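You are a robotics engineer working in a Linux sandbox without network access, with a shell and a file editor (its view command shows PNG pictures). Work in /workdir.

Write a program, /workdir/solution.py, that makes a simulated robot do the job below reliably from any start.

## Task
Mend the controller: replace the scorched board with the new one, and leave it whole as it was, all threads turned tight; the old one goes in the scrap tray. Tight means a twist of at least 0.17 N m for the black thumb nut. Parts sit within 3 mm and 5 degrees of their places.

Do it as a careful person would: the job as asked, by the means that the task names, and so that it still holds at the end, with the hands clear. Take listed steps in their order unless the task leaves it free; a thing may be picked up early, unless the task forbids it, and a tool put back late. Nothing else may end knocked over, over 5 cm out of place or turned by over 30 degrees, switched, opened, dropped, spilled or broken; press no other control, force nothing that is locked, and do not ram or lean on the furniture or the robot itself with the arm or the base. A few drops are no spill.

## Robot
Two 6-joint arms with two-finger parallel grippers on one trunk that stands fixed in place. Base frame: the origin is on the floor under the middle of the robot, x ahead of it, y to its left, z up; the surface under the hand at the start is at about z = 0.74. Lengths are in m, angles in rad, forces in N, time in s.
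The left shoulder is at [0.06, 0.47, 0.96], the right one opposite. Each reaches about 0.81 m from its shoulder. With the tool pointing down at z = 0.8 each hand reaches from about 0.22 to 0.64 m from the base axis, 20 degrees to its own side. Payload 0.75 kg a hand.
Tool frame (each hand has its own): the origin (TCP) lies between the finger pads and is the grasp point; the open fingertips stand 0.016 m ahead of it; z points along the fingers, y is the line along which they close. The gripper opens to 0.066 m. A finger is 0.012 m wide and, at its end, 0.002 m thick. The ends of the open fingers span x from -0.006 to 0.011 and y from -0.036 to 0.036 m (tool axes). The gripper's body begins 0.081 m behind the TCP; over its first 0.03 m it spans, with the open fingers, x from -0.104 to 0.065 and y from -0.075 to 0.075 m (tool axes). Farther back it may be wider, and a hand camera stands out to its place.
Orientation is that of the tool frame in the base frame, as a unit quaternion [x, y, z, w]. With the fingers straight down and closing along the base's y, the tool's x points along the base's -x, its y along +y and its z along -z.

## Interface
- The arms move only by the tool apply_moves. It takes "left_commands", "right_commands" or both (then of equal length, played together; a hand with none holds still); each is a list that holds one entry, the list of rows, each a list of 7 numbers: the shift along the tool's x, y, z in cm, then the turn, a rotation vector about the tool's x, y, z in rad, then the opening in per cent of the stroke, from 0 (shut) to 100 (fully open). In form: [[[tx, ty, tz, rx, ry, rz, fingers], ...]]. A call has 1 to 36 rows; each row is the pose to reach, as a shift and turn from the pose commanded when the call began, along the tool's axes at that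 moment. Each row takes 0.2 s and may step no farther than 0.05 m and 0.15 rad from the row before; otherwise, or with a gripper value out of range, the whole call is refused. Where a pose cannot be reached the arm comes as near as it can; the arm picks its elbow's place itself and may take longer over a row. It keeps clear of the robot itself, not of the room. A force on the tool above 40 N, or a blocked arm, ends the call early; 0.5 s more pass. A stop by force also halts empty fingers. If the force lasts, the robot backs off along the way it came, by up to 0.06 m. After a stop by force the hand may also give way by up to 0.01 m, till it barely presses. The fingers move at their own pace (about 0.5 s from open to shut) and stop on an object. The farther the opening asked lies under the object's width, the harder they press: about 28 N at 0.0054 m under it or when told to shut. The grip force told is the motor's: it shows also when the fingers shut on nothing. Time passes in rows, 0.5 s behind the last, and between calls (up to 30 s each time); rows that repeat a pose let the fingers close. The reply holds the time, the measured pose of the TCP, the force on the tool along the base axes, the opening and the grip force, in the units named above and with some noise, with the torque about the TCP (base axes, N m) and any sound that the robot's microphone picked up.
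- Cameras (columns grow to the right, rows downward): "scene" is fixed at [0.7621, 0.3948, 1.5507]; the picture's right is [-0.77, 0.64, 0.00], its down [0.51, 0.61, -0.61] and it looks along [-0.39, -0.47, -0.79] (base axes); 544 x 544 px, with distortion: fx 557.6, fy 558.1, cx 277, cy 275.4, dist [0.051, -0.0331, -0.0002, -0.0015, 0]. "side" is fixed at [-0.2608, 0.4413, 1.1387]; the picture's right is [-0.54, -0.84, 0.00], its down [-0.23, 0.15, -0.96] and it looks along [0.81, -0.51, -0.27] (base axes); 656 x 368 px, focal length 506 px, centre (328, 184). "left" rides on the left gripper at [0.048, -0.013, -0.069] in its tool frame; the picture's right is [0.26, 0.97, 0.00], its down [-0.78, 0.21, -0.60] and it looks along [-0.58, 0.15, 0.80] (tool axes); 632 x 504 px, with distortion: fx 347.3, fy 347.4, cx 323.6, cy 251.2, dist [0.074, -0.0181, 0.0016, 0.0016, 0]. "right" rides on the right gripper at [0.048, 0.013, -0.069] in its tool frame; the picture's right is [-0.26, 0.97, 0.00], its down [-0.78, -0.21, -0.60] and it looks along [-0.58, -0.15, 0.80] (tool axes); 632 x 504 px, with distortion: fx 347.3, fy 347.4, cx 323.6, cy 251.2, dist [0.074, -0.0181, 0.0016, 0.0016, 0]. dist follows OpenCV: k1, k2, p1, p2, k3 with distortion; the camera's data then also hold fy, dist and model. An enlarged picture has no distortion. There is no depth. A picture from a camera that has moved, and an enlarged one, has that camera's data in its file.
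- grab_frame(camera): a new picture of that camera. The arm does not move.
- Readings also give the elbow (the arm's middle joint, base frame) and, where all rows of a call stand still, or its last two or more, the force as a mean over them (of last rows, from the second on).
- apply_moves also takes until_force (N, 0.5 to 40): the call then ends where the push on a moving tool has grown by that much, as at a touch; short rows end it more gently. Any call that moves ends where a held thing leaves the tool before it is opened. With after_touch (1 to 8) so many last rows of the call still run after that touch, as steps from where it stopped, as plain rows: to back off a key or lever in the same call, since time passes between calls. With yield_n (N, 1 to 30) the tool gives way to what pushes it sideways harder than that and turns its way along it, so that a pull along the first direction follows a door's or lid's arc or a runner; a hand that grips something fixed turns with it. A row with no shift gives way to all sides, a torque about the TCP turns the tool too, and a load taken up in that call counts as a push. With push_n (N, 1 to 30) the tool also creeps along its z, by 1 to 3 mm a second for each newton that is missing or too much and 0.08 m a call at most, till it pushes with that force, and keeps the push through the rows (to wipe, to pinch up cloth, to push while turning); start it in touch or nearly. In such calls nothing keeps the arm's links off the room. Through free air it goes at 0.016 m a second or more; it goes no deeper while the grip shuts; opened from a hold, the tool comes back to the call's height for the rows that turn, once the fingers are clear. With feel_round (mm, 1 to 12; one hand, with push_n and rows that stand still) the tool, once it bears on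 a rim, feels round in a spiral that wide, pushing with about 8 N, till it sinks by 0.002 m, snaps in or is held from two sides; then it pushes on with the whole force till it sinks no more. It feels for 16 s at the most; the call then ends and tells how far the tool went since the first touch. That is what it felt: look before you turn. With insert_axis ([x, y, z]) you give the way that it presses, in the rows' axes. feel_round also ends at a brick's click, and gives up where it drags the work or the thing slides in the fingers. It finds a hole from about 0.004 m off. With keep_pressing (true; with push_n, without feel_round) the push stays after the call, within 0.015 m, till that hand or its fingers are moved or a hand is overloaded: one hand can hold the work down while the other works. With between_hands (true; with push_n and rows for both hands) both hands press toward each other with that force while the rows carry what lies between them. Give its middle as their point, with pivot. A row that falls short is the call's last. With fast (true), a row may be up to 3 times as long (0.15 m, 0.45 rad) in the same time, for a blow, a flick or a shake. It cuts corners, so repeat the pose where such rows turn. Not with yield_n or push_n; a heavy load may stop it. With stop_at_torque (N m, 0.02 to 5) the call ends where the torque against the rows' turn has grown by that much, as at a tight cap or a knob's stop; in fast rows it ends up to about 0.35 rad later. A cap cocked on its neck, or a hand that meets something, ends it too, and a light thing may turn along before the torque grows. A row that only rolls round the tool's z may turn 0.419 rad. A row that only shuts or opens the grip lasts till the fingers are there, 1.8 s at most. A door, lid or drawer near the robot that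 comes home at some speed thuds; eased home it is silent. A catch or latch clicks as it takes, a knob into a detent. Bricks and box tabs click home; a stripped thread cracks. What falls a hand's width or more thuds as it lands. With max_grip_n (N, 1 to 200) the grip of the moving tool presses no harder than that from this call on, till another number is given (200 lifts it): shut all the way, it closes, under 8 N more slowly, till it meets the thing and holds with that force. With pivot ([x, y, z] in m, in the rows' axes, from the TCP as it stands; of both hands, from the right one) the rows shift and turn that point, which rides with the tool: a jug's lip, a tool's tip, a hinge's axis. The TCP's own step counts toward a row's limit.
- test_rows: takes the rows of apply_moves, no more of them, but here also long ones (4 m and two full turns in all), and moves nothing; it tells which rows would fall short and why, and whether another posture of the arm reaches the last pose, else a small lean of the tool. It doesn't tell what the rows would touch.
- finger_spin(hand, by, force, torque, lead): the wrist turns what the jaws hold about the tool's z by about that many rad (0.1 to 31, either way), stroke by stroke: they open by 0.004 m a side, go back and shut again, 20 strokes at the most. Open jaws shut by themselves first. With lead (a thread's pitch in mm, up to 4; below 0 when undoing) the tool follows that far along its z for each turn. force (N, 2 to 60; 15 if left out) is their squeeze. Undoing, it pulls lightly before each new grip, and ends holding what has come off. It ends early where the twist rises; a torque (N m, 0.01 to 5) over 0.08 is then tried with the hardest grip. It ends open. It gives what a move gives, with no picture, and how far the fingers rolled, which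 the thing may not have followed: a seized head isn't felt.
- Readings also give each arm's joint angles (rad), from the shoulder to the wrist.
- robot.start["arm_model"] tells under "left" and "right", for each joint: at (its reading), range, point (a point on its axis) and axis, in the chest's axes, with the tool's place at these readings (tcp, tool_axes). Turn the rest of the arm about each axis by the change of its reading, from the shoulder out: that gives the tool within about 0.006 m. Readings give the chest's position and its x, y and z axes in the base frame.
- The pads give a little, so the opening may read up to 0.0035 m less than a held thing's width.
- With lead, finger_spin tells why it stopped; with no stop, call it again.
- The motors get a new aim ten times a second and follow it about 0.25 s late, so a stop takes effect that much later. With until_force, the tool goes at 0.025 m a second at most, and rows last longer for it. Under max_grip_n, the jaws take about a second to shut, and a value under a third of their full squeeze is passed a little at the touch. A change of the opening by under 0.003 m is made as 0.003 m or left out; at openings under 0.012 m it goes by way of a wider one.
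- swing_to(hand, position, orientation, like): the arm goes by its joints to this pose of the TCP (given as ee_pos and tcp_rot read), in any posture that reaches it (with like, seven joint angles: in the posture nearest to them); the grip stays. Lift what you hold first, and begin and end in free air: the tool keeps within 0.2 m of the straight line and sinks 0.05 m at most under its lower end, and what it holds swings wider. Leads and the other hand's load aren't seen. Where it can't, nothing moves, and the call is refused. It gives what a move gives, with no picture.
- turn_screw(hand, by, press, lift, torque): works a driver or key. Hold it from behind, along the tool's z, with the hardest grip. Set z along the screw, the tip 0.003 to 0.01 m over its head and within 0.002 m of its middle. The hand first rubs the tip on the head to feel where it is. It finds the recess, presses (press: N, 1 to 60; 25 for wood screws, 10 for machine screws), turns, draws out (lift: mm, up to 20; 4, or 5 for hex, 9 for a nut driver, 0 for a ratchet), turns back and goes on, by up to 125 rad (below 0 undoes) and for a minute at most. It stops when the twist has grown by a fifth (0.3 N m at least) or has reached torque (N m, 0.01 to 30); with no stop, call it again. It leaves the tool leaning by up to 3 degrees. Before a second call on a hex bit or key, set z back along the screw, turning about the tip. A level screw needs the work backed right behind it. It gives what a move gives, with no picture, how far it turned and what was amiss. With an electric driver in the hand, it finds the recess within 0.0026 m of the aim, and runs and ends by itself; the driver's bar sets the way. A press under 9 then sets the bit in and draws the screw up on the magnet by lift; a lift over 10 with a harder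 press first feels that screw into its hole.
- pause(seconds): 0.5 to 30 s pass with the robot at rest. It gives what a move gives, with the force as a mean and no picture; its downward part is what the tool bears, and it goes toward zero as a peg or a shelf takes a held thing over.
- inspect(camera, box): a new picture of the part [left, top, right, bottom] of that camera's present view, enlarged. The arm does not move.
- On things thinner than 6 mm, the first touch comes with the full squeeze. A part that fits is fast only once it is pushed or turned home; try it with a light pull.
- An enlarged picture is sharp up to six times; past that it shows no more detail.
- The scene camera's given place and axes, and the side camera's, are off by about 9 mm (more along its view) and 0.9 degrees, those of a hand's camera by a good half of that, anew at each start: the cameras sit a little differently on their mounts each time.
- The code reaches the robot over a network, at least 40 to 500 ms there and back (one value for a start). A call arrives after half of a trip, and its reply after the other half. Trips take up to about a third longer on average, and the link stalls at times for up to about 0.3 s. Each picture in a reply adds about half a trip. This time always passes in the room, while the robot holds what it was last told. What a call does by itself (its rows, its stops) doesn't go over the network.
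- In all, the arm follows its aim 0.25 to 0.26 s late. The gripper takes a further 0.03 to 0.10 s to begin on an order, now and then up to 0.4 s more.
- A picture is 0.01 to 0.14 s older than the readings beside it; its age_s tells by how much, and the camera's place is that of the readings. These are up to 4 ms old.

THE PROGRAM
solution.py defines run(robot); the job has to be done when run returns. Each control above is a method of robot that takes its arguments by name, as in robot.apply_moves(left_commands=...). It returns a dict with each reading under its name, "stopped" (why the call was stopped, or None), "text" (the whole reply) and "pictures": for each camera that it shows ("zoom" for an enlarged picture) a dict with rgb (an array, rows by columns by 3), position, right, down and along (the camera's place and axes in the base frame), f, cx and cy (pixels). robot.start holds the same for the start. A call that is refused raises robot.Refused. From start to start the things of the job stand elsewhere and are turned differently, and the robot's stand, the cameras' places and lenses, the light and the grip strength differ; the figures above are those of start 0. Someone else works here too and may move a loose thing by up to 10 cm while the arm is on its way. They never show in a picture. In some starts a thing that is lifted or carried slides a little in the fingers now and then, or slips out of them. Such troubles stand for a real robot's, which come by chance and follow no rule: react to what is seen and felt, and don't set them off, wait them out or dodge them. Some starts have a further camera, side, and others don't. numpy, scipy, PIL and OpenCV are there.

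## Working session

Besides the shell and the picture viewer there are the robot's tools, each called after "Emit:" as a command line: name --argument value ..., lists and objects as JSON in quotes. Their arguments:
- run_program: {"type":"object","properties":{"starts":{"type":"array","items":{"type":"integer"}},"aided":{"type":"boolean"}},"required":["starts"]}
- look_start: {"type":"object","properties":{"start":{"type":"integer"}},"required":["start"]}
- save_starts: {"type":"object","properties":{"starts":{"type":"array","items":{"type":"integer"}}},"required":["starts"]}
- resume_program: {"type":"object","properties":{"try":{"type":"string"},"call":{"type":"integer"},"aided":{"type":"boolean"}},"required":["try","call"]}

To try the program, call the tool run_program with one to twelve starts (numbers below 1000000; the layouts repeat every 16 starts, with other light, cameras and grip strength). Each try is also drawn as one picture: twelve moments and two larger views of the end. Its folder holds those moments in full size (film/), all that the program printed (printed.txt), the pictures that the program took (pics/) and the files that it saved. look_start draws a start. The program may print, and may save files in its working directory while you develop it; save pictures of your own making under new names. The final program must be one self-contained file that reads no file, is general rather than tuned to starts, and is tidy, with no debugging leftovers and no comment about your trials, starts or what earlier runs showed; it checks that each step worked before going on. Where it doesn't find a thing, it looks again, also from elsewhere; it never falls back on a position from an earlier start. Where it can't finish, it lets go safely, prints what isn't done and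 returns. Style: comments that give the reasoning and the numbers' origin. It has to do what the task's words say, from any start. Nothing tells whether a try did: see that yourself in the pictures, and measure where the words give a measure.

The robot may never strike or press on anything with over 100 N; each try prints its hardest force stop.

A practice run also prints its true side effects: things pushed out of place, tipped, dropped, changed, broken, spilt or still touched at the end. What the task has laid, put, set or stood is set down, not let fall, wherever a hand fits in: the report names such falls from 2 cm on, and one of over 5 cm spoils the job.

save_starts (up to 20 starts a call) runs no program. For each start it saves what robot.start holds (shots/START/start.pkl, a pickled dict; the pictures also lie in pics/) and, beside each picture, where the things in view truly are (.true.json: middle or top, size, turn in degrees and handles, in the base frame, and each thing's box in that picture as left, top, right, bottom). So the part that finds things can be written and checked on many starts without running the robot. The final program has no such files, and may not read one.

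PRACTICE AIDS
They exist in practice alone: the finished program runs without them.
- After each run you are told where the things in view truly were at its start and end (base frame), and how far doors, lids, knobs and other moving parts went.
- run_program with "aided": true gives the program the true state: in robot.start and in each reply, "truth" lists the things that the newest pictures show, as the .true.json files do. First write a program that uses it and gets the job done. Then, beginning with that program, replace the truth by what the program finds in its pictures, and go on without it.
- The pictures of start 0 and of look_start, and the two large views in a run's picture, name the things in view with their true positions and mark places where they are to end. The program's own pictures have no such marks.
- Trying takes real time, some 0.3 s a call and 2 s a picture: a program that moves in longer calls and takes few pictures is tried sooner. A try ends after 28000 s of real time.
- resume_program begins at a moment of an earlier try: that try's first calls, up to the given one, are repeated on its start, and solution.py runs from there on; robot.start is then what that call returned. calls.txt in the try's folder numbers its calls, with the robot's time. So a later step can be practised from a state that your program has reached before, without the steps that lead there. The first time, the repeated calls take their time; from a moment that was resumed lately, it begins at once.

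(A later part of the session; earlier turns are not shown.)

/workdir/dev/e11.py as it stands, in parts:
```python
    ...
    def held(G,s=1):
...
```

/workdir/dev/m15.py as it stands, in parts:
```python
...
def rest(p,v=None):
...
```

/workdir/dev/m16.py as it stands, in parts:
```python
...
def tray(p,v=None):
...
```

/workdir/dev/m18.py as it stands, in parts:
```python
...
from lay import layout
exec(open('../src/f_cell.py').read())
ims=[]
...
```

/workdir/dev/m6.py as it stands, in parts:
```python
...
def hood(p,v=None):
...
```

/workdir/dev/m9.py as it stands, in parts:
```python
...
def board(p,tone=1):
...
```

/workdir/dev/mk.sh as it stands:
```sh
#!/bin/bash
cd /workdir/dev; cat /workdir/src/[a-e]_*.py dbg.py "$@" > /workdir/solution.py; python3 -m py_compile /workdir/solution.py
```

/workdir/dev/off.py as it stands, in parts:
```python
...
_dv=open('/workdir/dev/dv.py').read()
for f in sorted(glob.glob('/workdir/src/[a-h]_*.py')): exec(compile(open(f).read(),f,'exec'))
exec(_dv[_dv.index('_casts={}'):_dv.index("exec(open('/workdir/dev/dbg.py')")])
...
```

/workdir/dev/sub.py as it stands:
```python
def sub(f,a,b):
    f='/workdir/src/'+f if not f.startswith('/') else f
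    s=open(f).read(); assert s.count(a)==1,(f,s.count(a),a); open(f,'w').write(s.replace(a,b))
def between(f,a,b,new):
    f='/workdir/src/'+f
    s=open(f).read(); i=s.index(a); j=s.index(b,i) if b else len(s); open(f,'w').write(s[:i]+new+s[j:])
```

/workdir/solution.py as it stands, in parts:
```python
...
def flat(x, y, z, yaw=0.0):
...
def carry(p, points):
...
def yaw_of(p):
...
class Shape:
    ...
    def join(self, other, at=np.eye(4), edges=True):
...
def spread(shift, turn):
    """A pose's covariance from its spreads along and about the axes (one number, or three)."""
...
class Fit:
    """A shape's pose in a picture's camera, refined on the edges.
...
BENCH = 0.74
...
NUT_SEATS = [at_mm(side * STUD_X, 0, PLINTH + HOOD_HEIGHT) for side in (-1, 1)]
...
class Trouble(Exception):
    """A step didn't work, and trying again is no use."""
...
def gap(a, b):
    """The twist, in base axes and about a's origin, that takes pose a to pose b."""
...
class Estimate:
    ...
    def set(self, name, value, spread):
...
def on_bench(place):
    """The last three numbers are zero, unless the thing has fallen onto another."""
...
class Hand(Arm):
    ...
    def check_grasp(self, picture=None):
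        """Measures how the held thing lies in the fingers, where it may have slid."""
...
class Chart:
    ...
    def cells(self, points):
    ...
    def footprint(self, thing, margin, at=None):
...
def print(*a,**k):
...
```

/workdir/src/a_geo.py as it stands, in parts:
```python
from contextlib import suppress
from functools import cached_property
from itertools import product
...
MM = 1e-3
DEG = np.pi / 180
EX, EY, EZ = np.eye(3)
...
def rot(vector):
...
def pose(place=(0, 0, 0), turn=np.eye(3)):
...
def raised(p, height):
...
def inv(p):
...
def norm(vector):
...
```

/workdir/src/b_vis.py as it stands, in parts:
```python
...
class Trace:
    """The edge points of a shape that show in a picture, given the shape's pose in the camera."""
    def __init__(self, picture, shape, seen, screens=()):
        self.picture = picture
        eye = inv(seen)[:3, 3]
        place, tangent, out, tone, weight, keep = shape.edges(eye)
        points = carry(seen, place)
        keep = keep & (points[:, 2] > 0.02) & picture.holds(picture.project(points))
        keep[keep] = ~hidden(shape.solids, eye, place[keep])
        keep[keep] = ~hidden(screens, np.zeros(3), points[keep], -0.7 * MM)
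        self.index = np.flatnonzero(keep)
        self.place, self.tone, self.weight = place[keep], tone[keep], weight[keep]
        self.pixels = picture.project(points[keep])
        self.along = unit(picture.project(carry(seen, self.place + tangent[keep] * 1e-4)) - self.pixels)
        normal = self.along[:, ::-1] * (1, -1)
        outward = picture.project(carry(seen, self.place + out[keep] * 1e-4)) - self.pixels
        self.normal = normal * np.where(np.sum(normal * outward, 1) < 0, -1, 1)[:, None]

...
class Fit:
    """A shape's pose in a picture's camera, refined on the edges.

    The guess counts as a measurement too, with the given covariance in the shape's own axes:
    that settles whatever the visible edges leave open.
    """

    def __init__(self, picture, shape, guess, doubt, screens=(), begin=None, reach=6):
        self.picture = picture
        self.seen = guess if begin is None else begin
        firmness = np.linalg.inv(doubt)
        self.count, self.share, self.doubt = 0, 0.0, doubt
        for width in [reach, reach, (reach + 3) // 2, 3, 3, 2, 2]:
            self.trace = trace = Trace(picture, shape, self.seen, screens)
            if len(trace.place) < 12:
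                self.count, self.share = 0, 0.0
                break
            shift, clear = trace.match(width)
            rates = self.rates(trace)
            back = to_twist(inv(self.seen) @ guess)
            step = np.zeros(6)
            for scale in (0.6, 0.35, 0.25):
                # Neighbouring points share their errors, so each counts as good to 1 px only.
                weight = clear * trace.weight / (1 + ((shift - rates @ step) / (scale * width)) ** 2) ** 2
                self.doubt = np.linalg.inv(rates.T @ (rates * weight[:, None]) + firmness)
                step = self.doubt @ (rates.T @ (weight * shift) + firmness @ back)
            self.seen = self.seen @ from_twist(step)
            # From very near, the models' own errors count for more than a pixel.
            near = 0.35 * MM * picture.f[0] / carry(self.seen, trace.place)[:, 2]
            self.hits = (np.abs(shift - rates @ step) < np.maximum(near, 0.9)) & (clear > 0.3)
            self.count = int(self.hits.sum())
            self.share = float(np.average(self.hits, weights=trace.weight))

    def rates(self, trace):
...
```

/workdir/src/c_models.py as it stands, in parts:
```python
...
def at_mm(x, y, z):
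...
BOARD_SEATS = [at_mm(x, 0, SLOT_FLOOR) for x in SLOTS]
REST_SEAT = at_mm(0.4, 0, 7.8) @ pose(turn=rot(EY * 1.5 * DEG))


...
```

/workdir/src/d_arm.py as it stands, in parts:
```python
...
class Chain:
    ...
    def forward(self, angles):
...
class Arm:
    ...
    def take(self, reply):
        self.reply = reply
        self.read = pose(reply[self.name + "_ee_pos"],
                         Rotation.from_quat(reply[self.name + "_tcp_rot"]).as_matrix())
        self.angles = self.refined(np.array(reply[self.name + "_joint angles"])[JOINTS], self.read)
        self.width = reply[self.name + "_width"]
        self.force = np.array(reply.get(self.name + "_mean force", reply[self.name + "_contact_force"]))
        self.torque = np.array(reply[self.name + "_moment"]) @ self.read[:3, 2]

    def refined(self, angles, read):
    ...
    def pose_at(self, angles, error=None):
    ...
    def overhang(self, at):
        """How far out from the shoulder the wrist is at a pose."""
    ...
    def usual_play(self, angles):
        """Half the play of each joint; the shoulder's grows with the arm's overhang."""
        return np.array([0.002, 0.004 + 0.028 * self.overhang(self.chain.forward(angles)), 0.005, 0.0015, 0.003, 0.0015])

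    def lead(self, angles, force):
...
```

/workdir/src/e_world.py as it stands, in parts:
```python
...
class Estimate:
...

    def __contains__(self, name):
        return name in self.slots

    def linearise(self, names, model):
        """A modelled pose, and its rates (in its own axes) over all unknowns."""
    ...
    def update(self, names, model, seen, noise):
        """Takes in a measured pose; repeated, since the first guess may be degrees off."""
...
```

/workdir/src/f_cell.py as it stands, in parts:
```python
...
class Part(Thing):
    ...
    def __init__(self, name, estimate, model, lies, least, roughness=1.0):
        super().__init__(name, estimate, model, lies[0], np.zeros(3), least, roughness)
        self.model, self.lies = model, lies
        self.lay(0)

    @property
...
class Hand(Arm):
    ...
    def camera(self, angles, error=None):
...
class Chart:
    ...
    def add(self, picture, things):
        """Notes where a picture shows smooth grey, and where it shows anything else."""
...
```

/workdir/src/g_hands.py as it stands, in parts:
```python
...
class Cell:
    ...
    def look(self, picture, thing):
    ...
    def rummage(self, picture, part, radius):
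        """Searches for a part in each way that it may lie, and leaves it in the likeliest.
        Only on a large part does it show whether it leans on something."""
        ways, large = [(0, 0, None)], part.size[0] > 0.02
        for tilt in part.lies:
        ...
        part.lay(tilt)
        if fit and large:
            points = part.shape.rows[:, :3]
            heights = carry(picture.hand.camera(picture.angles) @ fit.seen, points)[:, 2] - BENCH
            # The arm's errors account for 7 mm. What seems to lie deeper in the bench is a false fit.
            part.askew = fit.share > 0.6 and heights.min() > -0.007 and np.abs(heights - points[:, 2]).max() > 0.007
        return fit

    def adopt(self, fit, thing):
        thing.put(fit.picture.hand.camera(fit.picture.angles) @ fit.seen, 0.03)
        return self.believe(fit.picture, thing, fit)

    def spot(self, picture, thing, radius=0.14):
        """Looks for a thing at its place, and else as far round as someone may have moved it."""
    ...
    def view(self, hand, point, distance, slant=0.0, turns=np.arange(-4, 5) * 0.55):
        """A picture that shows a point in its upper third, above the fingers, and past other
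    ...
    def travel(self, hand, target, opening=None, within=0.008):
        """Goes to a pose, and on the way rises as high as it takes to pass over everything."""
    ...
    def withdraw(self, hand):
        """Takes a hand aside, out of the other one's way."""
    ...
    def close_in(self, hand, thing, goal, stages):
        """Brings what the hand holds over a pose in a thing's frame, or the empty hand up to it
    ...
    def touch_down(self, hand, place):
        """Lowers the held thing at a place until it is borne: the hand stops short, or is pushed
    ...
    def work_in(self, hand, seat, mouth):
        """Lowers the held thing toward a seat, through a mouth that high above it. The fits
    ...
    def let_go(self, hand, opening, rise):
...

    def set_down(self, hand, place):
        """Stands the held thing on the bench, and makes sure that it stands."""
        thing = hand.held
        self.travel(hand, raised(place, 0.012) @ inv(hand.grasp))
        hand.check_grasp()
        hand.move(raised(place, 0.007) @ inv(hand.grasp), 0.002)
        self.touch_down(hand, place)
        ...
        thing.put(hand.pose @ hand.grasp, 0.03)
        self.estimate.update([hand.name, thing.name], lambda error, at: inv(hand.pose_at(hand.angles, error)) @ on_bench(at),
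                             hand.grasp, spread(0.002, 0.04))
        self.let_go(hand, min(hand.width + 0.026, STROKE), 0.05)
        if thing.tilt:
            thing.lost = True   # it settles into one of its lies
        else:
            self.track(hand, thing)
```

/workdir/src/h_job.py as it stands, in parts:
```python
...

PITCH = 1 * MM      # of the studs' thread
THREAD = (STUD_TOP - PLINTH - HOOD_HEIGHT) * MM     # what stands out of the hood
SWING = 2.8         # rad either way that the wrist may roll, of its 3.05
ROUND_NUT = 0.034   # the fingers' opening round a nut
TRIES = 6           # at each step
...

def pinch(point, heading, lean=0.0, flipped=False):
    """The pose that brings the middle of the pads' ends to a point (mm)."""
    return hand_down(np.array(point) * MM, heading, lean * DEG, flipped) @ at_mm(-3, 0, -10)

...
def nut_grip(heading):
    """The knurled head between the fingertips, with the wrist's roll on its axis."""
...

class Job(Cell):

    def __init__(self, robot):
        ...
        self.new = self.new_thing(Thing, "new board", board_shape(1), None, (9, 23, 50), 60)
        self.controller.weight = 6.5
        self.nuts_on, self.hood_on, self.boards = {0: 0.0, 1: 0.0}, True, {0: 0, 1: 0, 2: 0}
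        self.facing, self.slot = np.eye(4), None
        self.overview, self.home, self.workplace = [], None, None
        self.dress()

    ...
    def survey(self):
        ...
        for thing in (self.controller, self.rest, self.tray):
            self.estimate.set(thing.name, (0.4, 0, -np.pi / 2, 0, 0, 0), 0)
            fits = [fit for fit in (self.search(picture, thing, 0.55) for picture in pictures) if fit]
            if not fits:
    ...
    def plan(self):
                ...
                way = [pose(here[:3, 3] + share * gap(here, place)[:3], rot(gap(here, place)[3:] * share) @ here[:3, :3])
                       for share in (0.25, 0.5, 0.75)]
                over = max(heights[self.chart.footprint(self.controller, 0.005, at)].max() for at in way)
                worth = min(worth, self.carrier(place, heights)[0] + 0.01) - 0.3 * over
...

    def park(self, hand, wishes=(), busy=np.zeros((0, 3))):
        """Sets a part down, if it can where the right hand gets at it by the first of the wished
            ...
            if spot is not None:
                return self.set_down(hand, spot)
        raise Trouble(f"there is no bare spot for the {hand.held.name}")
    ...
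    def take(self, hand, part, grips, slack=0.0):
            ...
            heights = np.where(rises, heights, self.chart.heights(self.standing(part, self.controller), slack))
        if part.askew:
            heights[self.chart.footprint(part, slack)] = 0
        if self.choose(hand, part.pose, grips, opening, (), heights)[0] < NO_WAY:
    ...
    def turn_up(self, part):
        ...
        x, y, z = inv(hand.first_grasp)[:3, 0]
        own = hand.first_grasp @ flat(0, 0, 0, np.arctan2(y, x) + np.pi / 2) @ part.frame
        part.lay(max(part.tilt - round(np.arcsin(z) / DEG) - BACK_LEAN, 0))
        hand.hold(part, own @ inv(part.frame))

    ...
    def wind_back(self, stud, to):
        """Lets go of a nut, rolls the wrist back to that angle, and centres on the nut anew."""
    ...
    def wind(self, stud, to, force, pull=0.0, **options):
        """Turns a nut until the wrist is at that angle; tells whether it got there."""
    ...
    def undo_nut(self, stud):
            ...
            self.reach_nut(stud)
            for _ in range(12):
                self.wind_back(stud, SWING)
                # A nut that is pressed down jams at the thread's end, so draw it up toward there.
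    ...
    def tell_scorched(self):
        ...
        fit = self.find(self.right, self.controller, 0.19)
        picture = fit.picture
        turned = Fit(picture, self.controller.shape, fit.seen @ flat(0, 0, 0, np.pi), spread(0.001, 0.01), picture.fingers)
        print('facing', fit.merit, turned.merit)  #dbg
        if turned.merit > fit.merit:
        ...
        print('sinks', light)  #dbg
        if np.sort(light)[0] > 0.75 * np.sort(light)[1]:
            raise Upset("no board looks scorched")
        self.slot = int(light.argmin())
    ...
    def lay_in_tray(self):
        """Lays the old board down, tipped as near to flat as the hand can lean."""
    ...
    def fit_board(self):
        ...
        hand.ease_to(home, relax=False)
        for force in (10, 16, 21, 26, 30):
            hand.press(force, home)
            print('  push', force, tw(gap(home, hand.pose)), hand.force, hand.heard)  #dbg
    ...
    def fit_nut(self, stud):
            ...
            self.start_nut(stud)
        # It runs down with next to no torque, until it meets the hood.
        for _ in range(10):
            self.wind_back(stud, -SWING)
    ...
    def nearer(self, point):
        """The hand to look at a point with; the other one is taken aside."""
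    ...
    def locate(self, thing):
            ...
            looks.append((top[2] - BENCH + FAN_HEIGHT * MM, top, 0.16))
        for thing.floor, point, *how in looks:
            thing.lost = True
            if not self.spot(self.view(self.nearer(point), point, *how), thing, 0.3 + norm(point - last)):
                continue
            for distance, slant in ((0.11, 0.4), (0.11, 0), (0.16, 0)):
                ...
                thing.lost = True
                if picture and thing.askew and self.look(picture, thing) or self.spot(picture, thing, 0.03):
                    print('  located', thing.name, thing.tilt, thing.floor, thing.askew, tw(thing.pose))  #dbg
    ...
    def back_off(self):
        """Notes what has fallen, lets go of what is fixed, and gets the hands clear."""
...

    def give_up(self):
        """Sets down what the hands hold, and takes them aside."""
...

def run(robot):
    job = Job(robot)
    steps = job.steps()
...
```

Emit:
run_program --starts '[2,6,7,9,10,11]'

```text
start 2: the program ran to its end; ended at 769 s after 348 calls; force stops 0; side effects: none; picture: runs/051_start2/film.png
truly, at the start (base frame, m): controller base middle [0.412, -0.073, 0.78], turned -60.0 degrees; fan hood middle [0.412, -0.073, 0.791], turned -60.0 degrees; board middle [0.254, -0.2, 0.773], turned -95.0 degrees; black thumb nut middle [0.381, -0.019, 0.821], turned -60.0 degrees; black thumb nut middle [0.444, -0.128, 0.821], turned -60.0 degrees; scrap top [0.395, 0.23, 0.744], turned -90.0 degrees; scrap tray middle [0.395, 0.23, 0.754], turned -90.0 degrees; card rest middle [0.254, -0.197, 0.751], turned -95.0 degrees; controller leaflet middle [0.653, -0.087, 0.873], turned -88.0 degrees
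truly, at the end (base frame, m): controller base middle [0.379, -0.044, 0.78], turned -75.0 degrees; fan hood middle [0.379, -0.044, 0.791], turned 104.0 degrees; board middle [0.251, -0.203, 0.773], turned -97.0 degrees; black thumb nut middle [0.412, -0.136, 0.747], turned 131.0 degrees; black thumb nut middle [0.48, -0.212, 0.747], turned 139.0 degrees; scrap top [0.395, 0.23, 0.744], turned -90.0 degrees; card rest middle [0.251, -0.198, 0.751], turned -97.0 degrees; controller leaflet middle [0.653, -0.087, 0.873], turned -88.0 degrees; scrap tray middle [0.395, 0.23, 0.754], turned -90.0 degrees; label middle [0.393, 0.6, 0.815], turned -90.0 degrees; label feeder middle [0.426, 0.6, 0.777], turned -90.0 degrees

start 6: the program ran to its end; ended at 827 s after 333 calls; force stops 0; side effects: dr hood is still touched; picture: runs/051_start6/film.png
truly, at the start (base frame, m): controller base middle [0.316, -0.054, 0.78], turned -70.0 degrees; fan hood middle [0.316, -0.054, 0.791], turned -70.0 degrees; board middle [0.504, -0.277, 0.773], turned -94.0 degrees; black thumb nut middle [0.295, 0.005, 0.821], turned -70.0 degrees; black thumb nut middle [0.337, -0.114, 0.821], turned -70.0 degrees; scrap top [0.472, 0.049, 0.744], turned 87.0 degrees; card rest middle [0.504, -0.273, 0.751], turned -94.0 degrees; scrap tray middle [0.472, 0.049, 0.754], turned 87.0 degrees
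truly, at the end (base frame, m): controller base middle [0.311, -0.052, 0.78], turned -72.0 degrees; fan hood middle [0.231, -0.184, 0.812], turned -149.0 degrees; board middle [0.301, -0.022, 0.781], turned -72.0 degrees; board middle [0.311, -0.052, 0.781], turned -72.0 degrees; board middle [0.504, -0.277, 0.773], turned -94.0 degrees; black thumb nut middle [0.367, -0.211, 0.747], turned 142.0 degrees; black thumb nut middle [0.293, -0.226, 0.747], turned 153.0 degrees; scorched board middle [0.321, -0.083, 0.781], turned -72.0 degrees; scrap top [0.48, 0.05, 0.744], turned 91.0 degrees; label middle [0.443, 0.55, 0.815], turned -90.0 degrees; label feeder middle [0.476, 0.55, 0.777], turned -90.0 degrees; card rest middle [0.504, -0.273, 0.751], turned -94.0 degrees; scrap tray middle [0.48, 0.05, 0.754], turned 91.0 degrees; mailer right inner wall middle [0.357, 0.703, 0.741], turned to 0.0 degrees (shut 90.0, open 0.0)
truly, parts that move: mailer right inner wall turns from 90 (shut) to 0 (open) degrees: 0 at the start, 0 to 0 on the way, 0 at the end; mailer right wall top turns from 90 (shut) to 0 (open) degrees: 0 at the start, 0 to 0 on the way, 0 at the end
FAILED at step 9

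start 7: the program ran to its end; ended at 919 s after 425 calls; force stops 0; side effects: none; picture: runs/051_start7/film.png
truly, at the start (base frame, m): controller base middle [0.423, 0.056, 0.78], turned -95.0 degrees; fan hood middle [0.423, 0.056, 0.791], turned -95.0 degrees; board middle [0.554, -0.113, 0.773], turned -73.0 degrees; black thumb nut middle [0.428, 0.119, 0.821], turned -95.0 degrees; black thumb nut middle [0.417, -0.007, 0.821], turned -95.0 degrees; scrap top [0.545, 0.33, 0.744], turned -90.0 degrees; scrap tray middle [0.545, 0.33, 0.754], turned -90.0 degrees; card rest middle [0.553, -0.109, 0.751], turned -73.0 degrees
truly, at the end (base frame, m): controller base middle [0.342, -0.026, 0.78], turned -88.0 degrees; fan hood middle [0.342, -0.025, 0.791], turned 92.0 degrees; board middle [0.567, -0.12, 0.773], turned -63.0 degrees; black thumb nut middle [0.461, -0.039, 0.747], turned 70.0 degrees; black thumb nut middle [0.417, -0.147, 0.751], turned 78.0 degrees; scrap top [0.545, 0.33, 0.744], turned -90.0 degrees; card rest middle [0.565, -0.117, 0.751], turned -63.0 degrees; scrap tray middle [0.545, 0.33, 0.754], turned -90.0 degrees

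start 9: the program ran to its end; ended at 785 s after 363 calls; force stops 0; side effects: none; picture: runs/051_start9/film.png
truly, at the start (base frame, m): controller base middle [0.476, -0.145, 0.78], turned -61.0 degrees; fan hood middle [0.476, -0.145, 0.791], turned -61.0 degrees; board middle [0.347, -0.276, 0.773], turned -65.0 degrees; black thumb nut middle [0.446, -0.09, 0.821], turned -61.0 degrees; black thumb nut middle [0.507, -0.201, 0.821], turned -61.0 degrees; scrap top [0.445, 0.13, 0.744], turned -90.0 degrees; card rest middle [0.345, -0.273, 0.751], turned -65.0 degrees; scrap tray middle [0.445, 0.13, 0.754], turned -90.0 degrees; controller leaflet middle [0.71, -0.12, 0.873], turned -97.0 degrees
truly, at the end (base frame, m): controller base middle [0.362, -0.05, 0.78], turned -60.0 degrees; fan hood middle [0.362, -0.05, 0.791], turned 120.0 degrees; board middle [0.347, -0.276, 0.773], turned -65.0 degrees; black thumb nut middle [0.296, -0.144, 0.747], turned 178.0 degrees; black thumb nut middle [0.446, -0.201, 0.747], turned 156.0 degrees; scrap top [0.445, 0.13, 0.744], turned -90.0 degrees; scrap tray middle [0.445, 0.13, 0.754], turned -90.0 degrees; card rest middle [0.345, -0.273, 0.751], turned -65.0 degrees; label middle [0.443, 0.5, 0.815], turned -90.0 degrees; label feeder middle [0.476, 0.5, 0.777], turned -90.0 degrees; controller leaflet middle [0.712, -0.12, 0.873], turned -97.0 degrees; mailer right inner wall middle [0.357, 0.653, 0.741], turned to 0.0 degrees (shut 90.0, open 0.0)
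truly, parts that move: mailer right inner wall turns from 90 (shut) to 0 (open) degrees: 0 at the start, 0 to 0 on the way, 0 at the end

start 10: the program ran to its end; ended at 921 s after 447 calls; force stops 0; side effects: none; picture: runs/051_start10/film.png
truly, at the start (base frame, m): controller base middle [0.476, 0.092, 0.78], turned -54.0 degrees; fan hood middle [0.476, 0.092, 0.791], turned -54.0 degrees; board middle [0.406, -0.124, 0.773], turned -52.0 degrees; black thumb nut middle [0.439, 0.143, 0.821], turned -54.0 degrees; black thumb nut middle [0.513, 0.041, 0.821], turned -54.0 degrees; scrap top [0.495, 0.28, 0.744], turned -90.0 degrees; scrap tray middle [0.495, 0.28, 0.754], turned -90.0 degrees; card rest middle [0.403, -0.121, 0.751], turned -52.0 degrees
truly, at the end (base frame, m): controller base middle [0.298, 0.002, 0.78], turned -90.0 degrees; fan hood middle [0.298, 0.002, 0.791], turned 90.0 degrees; board middle [0.41, -0.13, 0.773], turned -57.0 degrees; black thumb nut middle [0.302, -0.177, 0.747], turned 105.0 degrees; black thumb nut middle [0.268, -0.241, 0.747], turned 106.0 degrees; scrap top [0.495, 0.28, 0.744], turned -90.0 degrees; card rest middle [0.408, -0.127, 0.751], turned -57.0 degrees; scrap tray middle [0.495, 0.28, 0.754], turned -90.0 degrees; controller leaflet middle [0.683, 0.0, 0.873], turned -92.0 degrees; label feeder middle [0.526, 0.65, 0.777], turned -90.0 degrees

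start 11: the program ran to its end; ended at 858 s after 416 calls; force stops 0; side effects: none; picture: runs/051_start11/film.png
truly, at the start (base frame, m): controller base middle [0.46, -0.128, 0.78], turned -104.0 degrees; fan hood middle [0.46, -0.128, 0.791], turned -104.0 degrees; board middle [0.555, -0.301, 0.773], turned -78.0 degrees; black thumb nut middle [0.476, -0.067, 0.821], turned -104.0 degrees; black thumb nut middle [0.445, -0.189, 0.821], turned -104.0 degrees; scrap top [0.495, 0.13, 0.744], turned -90.0 degrees; card rest middle [0.554, -0.297, 0.751], turned -78.0 degrees; scrap tray middle [0.495, 0.13, 0.754], turned -90.0 degrees; controller leaflet middle [0.715, -0.034, 0.873], turned -89.0 degrees
truly, at the end (base frame, m): controller base middle [0.343, -0.055, 0.78], turned -91.0 degrees; fan hood middle [0.343, -0.055, 0.791], turned -91.0 degrees; board middle [0.555, -0.301, 0.773], turned -78.0 degrees; black thumb nut middle [0.494, -0.086, 0.749], turned -167.0 degrees; black thumb nut middle [0.467, -0.172, 0.747], turned 109.0 degrees; scrap top [0.495, 0.13, 0.744], turned -90.0 degrees; scrap tray middle [0.495, 0.13, 0.754], turned -90.0 degrees; label middle [0.493, 0.5, 0.815], turned -90.0 degrees; card rest middle [0.554, -0.297, 0.751], turned -78.0 degrees; controller leaflet middle [0.715, -0.034, 0.873], turned -89.0 degrees; label feeder middle [0.526, 0.5, 0.777], turned -90.0 degrees; mailer right inner wall middle [0.407, 0.653, 0.741], turned to 0.0 degrees (shut 90.0, open 0.0)
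truly, parts that move: mailer right inner wall turns from 90 (shut) to 0 (open) degrees: 0 at the start, 0 to 0 on the way, 0 at the end
```

```bash
cd /workdir && dev/sum2 6 60 | sed 's/located hood/L/g'; tail -12 runs/051_start6/log.txt | cut -c1-130
```

```text
## runs/051_start10/ === end 10 call 447 t 921.0
121:FORCED hood 0.12 [33 16 104.4;129:L 132 0 False [333 -103 -137.4];147:L 90 0 False [361 -275 -120.1];165:L 0 0 False [441 -234 -148.8];202:FORCED hood 0.78 [55 65 104.2;210:L 180 0 False [454 -42 -144.4];228:L 180 0 False [473 4 -59.6];252:L 90 0 False [460 -206 -150.3];276:L 0 0 False [443 -237 -149.4];
## runs/051_start11/ === end 10 call 416 t 857.6
115:FORCED hood 0.28 [94 22 102.7;123:L 90 0 False [411 -150 -97.2];149:L 0 0 False [330 -271 -90.0];178:FORCED hood 0.85 [55 39 95.1;186:L 180 0 False [559 -135 -111.0];210:L 180 0 True [344 -266 746 | 0 0 -89.0];228:L 90 0 False [386 -266 -179.7];246:L 0 0 False [324 -273 -89.5];
## runs/051_start2/ === end 10 call 348 t 768.1
114:FORCED hood 0.26 [77 -21 101.8;122:L 132 0 False [330 -161 121.9];140:L 132 0 False [415 -319 -0.3];162:L 90 0 False [466 -350 -30.0];180:L 0 0 False [416 -322 -2.6];209:FORCED hood 0.79 [64 16 97.6;216:L 0 0 True [396 -101 765 | 15 10 -67.5];
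## runs/051_start6/ === step 9 put the hood on call 191 t 424.6 cpu 52
117:FORCED hood 0.06 [10 8 97.4;124:L 132 0 True [507 -126 740 | 2 -1 65.5];131:the hood isn't where it was.;137:L 132 0 False [513 -123 64.6];166:L 90 0 False [370 -324 -90.1];184:L 0 0 False [518 -130 1.1];200:FORCED hood 0.77 [33 4 102.3;239:<run_path>.Trouble:the hood isn't found;
## runs/051_start7/ === end 10 call 425 t 918.7
119:FORCED hood 0.24 [55 29 100.1;127:L 180 0 False [479 -162 -102.0];143:parking 2 False cpu 54;152:L 90 0 False [387 -235 179.8];170:L 90 0 False [343 -228 -89.8];190:L 0 0 False [383 -240 -179.1];229:FORCED hood 0.89 [24 56 100.1;237:L 180 0 False [535 -58 176.7];255:L 90 0 False [432 -242 -1.4];273:L 0 0 False [386 -241 177.9];
## runs/051_start9/ === end 10 call 363 t 785.0
115:FORCED hood 0.25 [83 -26 100.2;127:L 0 0 True [401 -121 773 | 36 -4 -60.5];146:L 0 0 False [476 -348 -90.2];150:the hood isn't where it was.;156:L 0 0 False [433 -393 -89.8];171:FORCED hood 0.89 [39 27 94.6;178:L 90 0 True [575 -92 738 | -0 0 81.0];198:L 90 0 False [446 -364 -120.1];216:L 0 0 False [488 -368 -28.9];
    _attempt(job,step,*a,**k);job.step_no=n+1
    ~~~~~~~~^^^^^^^^^^^^^^^^^
  File "solution.py", line 2349, in attempt
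    self.recover()
    ~~~~~~~~~~~~^^
  File "solution.py", line 2343, in recover
    self.locate(thing)
    ~~~~~~~~~~~^^^^^^^
  File "solution.py", line 2286, in locate
    raise Trouble(f"the {thing.name} isn't found")
<run_path>.Trouble: the hood isn't found
```

```bash
cd /workdir && python3 - <<'E'
exec(open('dev/sub.py').read())
sub('g_hands.py','''            points = part.shape.rows[:, :3]
            heights = carry(picture.hand.camera(picture.angles) @ fit.seen, points)[:, 2] - BENCH
''','''            at, points = picture.hand.camera(picture.angles) @ fit.seen, part.shape.rows[:, :3]
            heights = carry(at, points)[:, 2] - BENCH
''')
sub('g_hands.py','''.max() > 0.007
        return fit
''','''.max() > 0.007
            # Its ends look alike, but it tumbles about its length, so they stay about where they were.
            part.swapped ^= np.cos(yaw_of(at) - yaw_of(part.pose)) < 0
            if part.swapped and not tilt:
                fit.seen, part.swapped = fit.seen @ flat(0, 0, 0, np.pi), False
        return fit
''')
sub('f_cell.py','''        self.model, self.lies = model, lies
''','''        self.model, self.lies = model, lies
        self.swapped = False    # the model is turned end for end, so as to tip that way
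''')
sub('h_job.py','''        own = hand.first_grasp @ flat(0, 0, 0, np.arctan2(y, x) + np.pi / 2) @ part.frame
''','''        own = hand.first_grasp @ flat(0, 0, 0, np.arctan2(y, x) + np.pi / 2) @ part.frame
        part.swapped ^= y > 0
''')
E
cat > dev/final.py <<'E'
import re,glob
s=''.join(open(f).read() for f in sorted(glob.glob('/workdir/src/[a-h]_*.py')))
out=[]
for l in s.split('\n'):
    if l.rstrip().endswith('#dbg'): continue
    out.append(l.rstrip())
s='\n'.join(out)
s=re.sub(r'\n*\n(# -{70,}\n# [^-])',r'\n\n\n\1',s)
s=re.sub(r'\n{4,}','\n\n\n',s).rstrip()+'\n'
open('/workdir/solution.py','w').write(s)
E
python3 dev/final.py && python3 -m py_compile solution.py && wc solution.py && awk 'length>120{print FILENAME": "FNR": "length}' solution.py; python3 -m pyflakes solution.py 2>&1 | head; python3 - <<'E'
import ast,re,collections
s=open('/workdir/solution.py').read();t=ast.parse(s)
names=collections.Counter(re.findall(r'[A-Za-z_]\w*',re.sub(r'#.*','',s)))
defs=set()
for n in ast.walk(t):
    if isinstance(n,(ast.FunctionDef,ast.ClassDef)): defs.add(n.name)
    if isinstance(n,ast.Name) and isinstance(n.ctx,ast.Store): defs.add(n.id)
    if isinstance(n,ast.Attribute) and isinstance(n.ctx,ast.Store): defs.add(n.attr)
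    if isinstance(n,ast.arg): defs.add(n.arg)
print([d for d in defs if names[d]<2])
for f in ast.walk(t):
    if isinstance(f,ast.FunctionDef):
        st={n.id for n in ast.walk(f) if isinstance(n,ast.Name) and isinstance(n.ctx,ast.Store)}|{a.arg for a in f.args.args}
        ld={n.id for n in ast.walk(f) if isinstance(n,ast.Name) and isinstance(n.ctx,ast.Load)}
        if st-ld-{'_'}: print(f.name,st-ld-{'_'})
la={n.attr for n in ast.walk(t) if isinstance(n,ast.Attribute) and isinstance(n.ctx,ast.Load)}
print({n.attr for n in ast.walk(t) if isinstance(n,ast.Attribute) and isinstance(n.ctx,ast.Store)}-la)
E
```

```text
  2359  14675 120393 solution.py
solution.py: 783: 121
solution.py: 1552: 125
solution.py: 1741: 121
solution.py: 1796: 123
solution.py: 1968: 125
solution.py: 2007: 123
solution.py: 2089: 125
solution.py: 2171: 124
python3.13: No module named pyflakes
['__getitem__', '__contains__']
finger_points {'self'}
view_of {'self'}
clasp {'self'}
touch_down {'self'}
work_in {'self'}
let_go {'self'}
{'torque', 'trace', 'index'}
```

```bash
cd /workdir && python3 - <<'E'
exec(open('dev/sub.py').read())
sub('a_geo.py','from contextlib import suppress\n','''"""Replaces the controller's scorched board.

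The right hand undoes the two thumb nuts and lifts off the hood. It then holds the base down
while the left hand pulls the scorched board, which goes into the scrap tray. The right hand
pushes the new board home, puts the hood on, and turns both nuts tight.

The arms' readings are degrees off, and the fits leave tenths of a millimetre. So all aiming
goes by the hands' own cameras: edge models of the parts are fitted to each picture, and one
filter learns from these both where the things stand and what the readings are off by.
Every step checks its outcome, and after an upset it looks afresh and goes on from there.

Lengths are in m and angles in rad, unless MM or DEG or a comment says otherwise.
"""

from contextlib import suppress
''')
sub('e_world.py','''    def __contains__(self, name):
        return name in self.slots

''','')
sub('b_vis.py','''        self.index = np.flatnonzero(keep)
''','')
sub('b_vis.py','''            self.trace = trace = Trace(picture, shape, self.seen, screens)
''','''            trace = Trace(picture, shape, self.seen, screens)
            self.trace = trace  #dbg
''')
sub('b_vis.py','''            self.hits = (np.abs(shift - rates @ step) < np.maximum(near, 0.9)) & (clear > 0.3)
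            self.count = int(self.hits.sum())
            self.share = float(np.average(self.hits, weights=trace.weight))
''','''            hits = (np.abs(shift - rates @ step) < np.maximum(near, 0.9)) & (clear > 0.3)
            self.hits = hits  #dbg
            self.count, self.share = int(hits.sum()), float(np.average(hits, weights=trace.weight))
''')
sub('b_vis.py','''    that settles whatever the visible edges leave open.
''','''    that settles whatever the visible edges leave open. `count` is how many of the shape's
    visible edge points then lie on an edge in the picture, and `share` what part of them that is.
''')
sub('d_arm.py','''@ self.read[:3, 2]
''','''@ self.read[:3, 2]  #dbg
''')
sub('d_arm.py','''        return np.array([0.002, 0.004 + 0.028 * self.overhang(self.chain.forward(angles)), 0.005, 0.0015, 0.003, 0.0015])
''','''        shoulder = 0.004 + 0.028 * self.overhang(self.chain.forward(angles))
        return np.array([0.002, shoulder, 0.005, 0.0015, 0.003, 0.0015])
''')
sub('g_hands.py','''    def set_down(self, hand, place):
        """Stands the held thing on the bench, and makes sure that it stands."""
        thing = hand.held
        self.travel(hand, raised(place, 0.012) @ inv(hand.grasp))
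        hand.check_grasp()
''','''    def set_down(self, hand, place, look=True):
        """Stands the held thing on the bench, and makes sure that it stands."""
        thing = hand.held
        self.travel(hand, raised(place, 0.012) @ inv(hand.grasp))
        if look:
            hand.check_grasp()
''')
sub('g_hands.py','''        self.estimate.update([hand.name, thing.name], lambda error, at: inv(hand.pose_at(hand.angles, error)) @ on_bench(at),
''','''        self.estimate.update([hand.name, thing.name],
                             lambda error, at: inv(hand.pose_at(hand.angles, error)) @ on_bench(at),
''')
sub('g_hands.py','''one of its lies
        else:
''','''one of its lies
        elif look:
''')
sub('h_job.py','''    def park(self, hand, wishes=(), busy=np.zeros((0, 3))):''','''    def park(self, hand, wishes=(), busy=np.zeros((0, 3)), look=True):''')
sub('h_job.py','''return self.set_down(hand, spot)''','''return self.set_down(hand, spot, look)''')
between('h_job.py','    def give_up(','\ndef run(','''    def put_away(self, hand):
        """Takes a board to the tray or back to its rest, or the controller back to its place."""
        if hand.held is self.old:
            self.lay_in_tray()
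        elif hand.held is self.new:
            self.travel(hand, raised(self.rest.pose @ REST_SEAT, 0.05) @ inv(hand.grasp))
            self.close_in(hand, self.rest, REST_SEAT, [(0.045, 0.004), (REST_DEPTH + 0.005, 0.0008)])
            self.work_in(hand, self.rest.pose @ REST_SEAT, REST_DEPTH)
            self.touch_down(hand, self.rest.pose @ REST_SEAT)
            self.let_go(hand, 0.028, 0.05)
        elif hand.held is self.controller:
            self.set_down(hand, self.home)

    def give_up(self):
        """Sets down what the hands hold, if need be by touch alone, and takes them aside."""
        with suppress(Upset):
            self.back_off()
        for hand in (self.right, self.left):
            with suppress(Upset):
                self.put_away(hand)
            with suppress(Upset, Trouble):
                if hand.held:
                    self.park(hand, look=False)
            with suppress(Upset):
                self.withdraw(hand)

''')
sub('c_models.py','''REST_SEAT = at_mm(0.4, 0, 7.8) @ pose(turn=rot(EY * 1.5 * DEG))
''','''REST_SEAT = at_mm(0.4, 0, 7.8) @ pose(turn=rot(EY * 1.5 * DEG))     # the board leans in its slit
REST_DEPTH = 13.6 * MM
''')
sub('h_job.py','''        for thing.floor, point, *how in looks:
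            thing.lost = True
            if not self.spot(self.view(self.nearer(point), point, *how), thing, 0.3 + norm(point - last)):
''','''        for floor, point, *manner in looks:
            thing.floor, thing.lost = floor, True
            if not self.spot(self.view(self.nearer(point), point, *manner), thing, 0.3 + norm(point - last)):
''')
sub('h_job.py','''if picture and thing.askew and self.look(picture, thing) or self.spot''','''if (picture and thing.askew and self.look(picture, thing)) or self.spot''')
sub('h_job.py','''            self.estimate.set(thing.name, (0.4, 0, -np.pi / 2, 0, 0, 0), 0)
''','''            # The search covers all that the arms reach: 0.55 m round the middle, at any yaw.
            self.estimate.set(thing.name, (0.4, 0, -np.pi / 2, 0, 0, 0), 0)
''')
sub('h_job.py','''        if part.askew:
            heights[''','''        if part.askew:      # what it leans on lies under it
            heights[''')
E
python3 dev/final.py; awk 'length>120{print FNR": "$0}' solution.py
```

```text
1755:                 way = [pose(here[:3, 3] + share * gap(here, place)[:3], rot(gap(here, place)[3:] * share) @ here[:3, :3])
1810:                 if heights[self.chart.cells(spot[None, :3, 3])] or heights[self.chart.footprint(part, margin, spot)].any():
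1982:                 self.wind(stud, -SWING, 15 if self.nuts_on[stud] else 200, 2.0 * (self.nuts_on[stud] > THREAD - 2.5 * PITCH))
2021:         turned = Fit(picture, self.controller.shape, fit.seen @ flat(0, 0, 0, np.pi), spread(0.001, 0.01), picture.fingers)
2103:         turned = Fit(fit.picture, self.rest.shape, fit.seen @ flat(0, 0, 0, np.pi), spread(0.001, 0.01), fit.picture.fingers)
2185:             self.travel(hand, raised(controller.pose @ NUT_SEATS[stud], THREAD + 0.024) @ nut_grip(np.pi / 2), within=0.003)
```

```bash
cd /workdir && python3 - <<'E'
exec(open('dev/sub.py').read())
sub('h_job.py','''                way = [pose(here[:3, 3] + share * gap(here, place)[:3], rot(gap(here, place)[3:] * share) @ here[:3, :3])
                       for share in (0.25, 0.5, 0.75)]
''','''                shift, turn = np.split(gap(here, place), 2)
                way = [pose(here[:3, 3] + share * shift, rot(share * turn) @ here[:3, :3]) for share in (0.25, 0.5, 0.75)]
'''.replace(" for share in (0.25","\n                       for share in (0.25"))
sub('h_job.py','''                if heights[self.chart.cells(spot[None, :3, 3])] or heights[self.chart.footprint(part, margin, spot)].any():
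''','''                if (heights[self.chart.cells(spot[None, :3, 3])]
                        or heights[self.chart.footprint(part, margin, spot)].any()):
''')
sub('h_job.py','''                self.wind(stud, -SWING, 15 if self.nuts_on[stud] else 200, 2.0 * (self.nuts_on[stud] > THREAD - 2.5 * PITCH))
''','''                pull = 2.0 * (self.nuts_on[stud] > THREAD - 2.5 * PITCH)
                self.wind(stud, -SWING, 15 if self.nuts_on[stud] else 200, pull)
''')
sub('h_job.py','''        picture = fit.picture
        turned = Fit(picture, self.controller.shape, fit.seen @ flat(0, 0, 0, np.pi), spread(0.001, 0.01), picture.fingers)
''','''        picture, turned = fit.picture, end_for_end(fit, self.controller)
''')
sub('h_job.py','''        turned = Fit(fit.picture, self.rest.shape, fit.seen @ flat(0, 0, 0, np.pi), spread(0.001, 0.01), fit.picture.fingers)
''','''        turned = end_for_end(fit, self.rest)
''')
sub('h_job.py','''class Job(Cell):
''','''def end_for_end(fit, thing):
    """The rival of a fit: a search doesn't tell which way the boards face."""
    return Fit(fit.picture, thing.shape, fit.seen @ flat(0, 0, 0, np.pi), spread(0.001, 0.01), fit.picture.fingers)


class Job(Cell):
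    """Each step can be begun again after an upset: it goes on from the state noted here."""
''')
sub('h_job.py','''            self.travel(hand, raised(controller.pose @ NUT_SEATS[stud], THREAD + 0.024) @ nut_grip(np.pi / 2), within=0.003)
''','''            above = raised(controller.pose @ NUT_SEATS[stud], THREAD + 0.024)
            self.travel(hand, above @ nut_grip(np.pi / 2), within=0.003)
''')
sub('h_job.py','''        self.controller.weight = 6.5
        self.nuts_on, self.hood_on, self.boards = {0: 0.0, 1: 0.0}, True, {0: 0, 1: 0, 2: 0}
        self.facing, self.slot = np.eye(4), None
        self.overview, self.home, self.workplace = [], None, None
''','''        self.controller.weight = 6.5            # as the arm reads it
        self.nuts_on = {0: 0.0, 1: 0.0}         # for each stud with a nut, its height over the hood
        self.hood_on = True
        self.boards = {0: 0, 1: 0, 2: 0}        # for each filled slot, the tone of its heat sink
        self.facing = np.eye(4)                 # which way round the boards stand
        self.slot = None                        # of the scorched board
        self.home = self.workplace = None       # where the controller stood, and is worked on
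        self.overview = []
''')
sub('h_job.py','''SWING = 2.8         # rad either way''','''SWING = 2.8         # rad either way''')
sub('h_job.py','''PITCH = 1 * MM      # of the studs' thread''','''PITCH = 1 * MM      # of the studs' thread: what a nut rises in a turn''')
sub('h_job.py','''ROUND_NUT = 0.034   # the fingers' opening round a nut''','''ROUND_NUT = 0.034   # the fingers' opening round a nut: its 22 mm, and 6 mm a side''')
sub('h_job.py','''def pinch(point, heading, lean=0.0, flipped=False):
    """The pose that brings the middle of the pads' ends to a point (mm)."""
''','''# A set of grips is a list of (cost, pose in the part's frame). The cost is in m: it is how much
# more reach and room to spare a grip has to offer before it is preferred to a plainer one.

def pinch(point, heading, lean=0.0, flipped=False):
    """The pose that brings the middle of the pads' ends to a point (mm)."""
''')
sub('h_job.py','''        for force in (10, 16, 21, 26, 30):
''','''        for force in (10, 16, 21, 26, 30):      # push fits take up to 30 N; it snaps as it goes home
''')
sub('h_job.py','''        # It runs down with next to no torque, until it meets the hood.
        for _ in range(10):''','''        # It runs down with next to no torque, until it meets the hood: 6.5 turns, at 0.9 a stroke.
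        for _ in range(10):''')
sub('h_job.py','''            for _ in range(12):
                self.wind_back(stud, SWING)''','''            for _ in range(12):     # 6.5 turns at 0.9 a stroke, and some to spare
                self.wind_back(stud, SWING)''')
sub('h_job.py','''        if np.sort(light)[0] > 0.75 * np.sort(light)[1]:
''','''        if np.sort(light)[0] > 0.75 * np.sort(light)[1]:    # more than shading makes them differ
''')
E
python3 dev/final.py; awk 'length>120{print FNR": "$0}' solution.py; grep -h sinks runs/04[78]*/log.txt | tr -d '[]' | awk '{a[1]=$2;a[2]=$3;a[3]=$4;n=asort(a);printf "%.2f/%.2f ",a[1]/a[2],a[2]/a[3]}'; echo
cat > dev/x_quit.py <<'E'


import builtins
def _fail(job):
    print('FORCED TROUBLE holding', [h.held and h.held.name for h in (job.right, job.left)]); raise Trouble('this is a test')
_init=Job.__init__
def __init__(job,robot):
    _init(job,robot)
    case=CASES[min(CASES,key=lambda x:abs(x-robot.start['right_ee_pos'][0]))] if 0 else None
    job.case=int(abs(robot.start['right_ee_pos'][0])*1e4+0.5)
Job.__init__=__init__
_tb=Job.take_board
def take_board(job): _tb(job);_fail(job)
Job.take_board=take_board
E
echo
```

```text
0.49/0.98 0.43/0.98 0.47/1.00 0.45/0.99 0.44/0.98 0.51/1.00 0.46/0.99 0.49/0.98 0.44/0.98 0.43/0.99 0.48/0.98 0.43/0.99 0.46/0.98 0.44/0.99 0.46/0.97 0.47/0.99 0.48/0.99 0.46/0.98 0.50/1.00 0.49/0.99 0.48/0.99 0.51/0.99 0.44/1.00 0.50/0.99 
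```

```bash
cd /workdir && rm -rf /tmp/case* && cat > dev/x_quit.py <<'E'


import os
for CASE in range(9):
    try: os.mkdir('/tmp/case%d'%CASE);break
    except FileExistsError: pass
DONE=[]
def _fail(job):
    if not DONE:
        DONE.append(1);print('CASE',CASE,'holding', [h.held and h.held.name for h in (job.right, job.left)]); raise Trouble('this is a test')
def after(name):
    f=getattr(Job,name)
    def g(job,*a,**k): r=f(job,*a,**k);_fail(job);return r
    setattr(Job,name,g)
def before(name):
    f=getattr(Job,name)
    def g(job,*a,**k): _fail(job);return f(job,*a,**k)
    setattr(Job,name,g)
[lambda:after('take_board'),lambda:after('pull_board'),lambda:after('raise_hood'),lambda:before('set_down')][CASE%4]()
E
python3 dev/final.py && cat dev/x_quit.py >> solution.py && python3 -m py_compile solution.py
```

```text
(no output)
```

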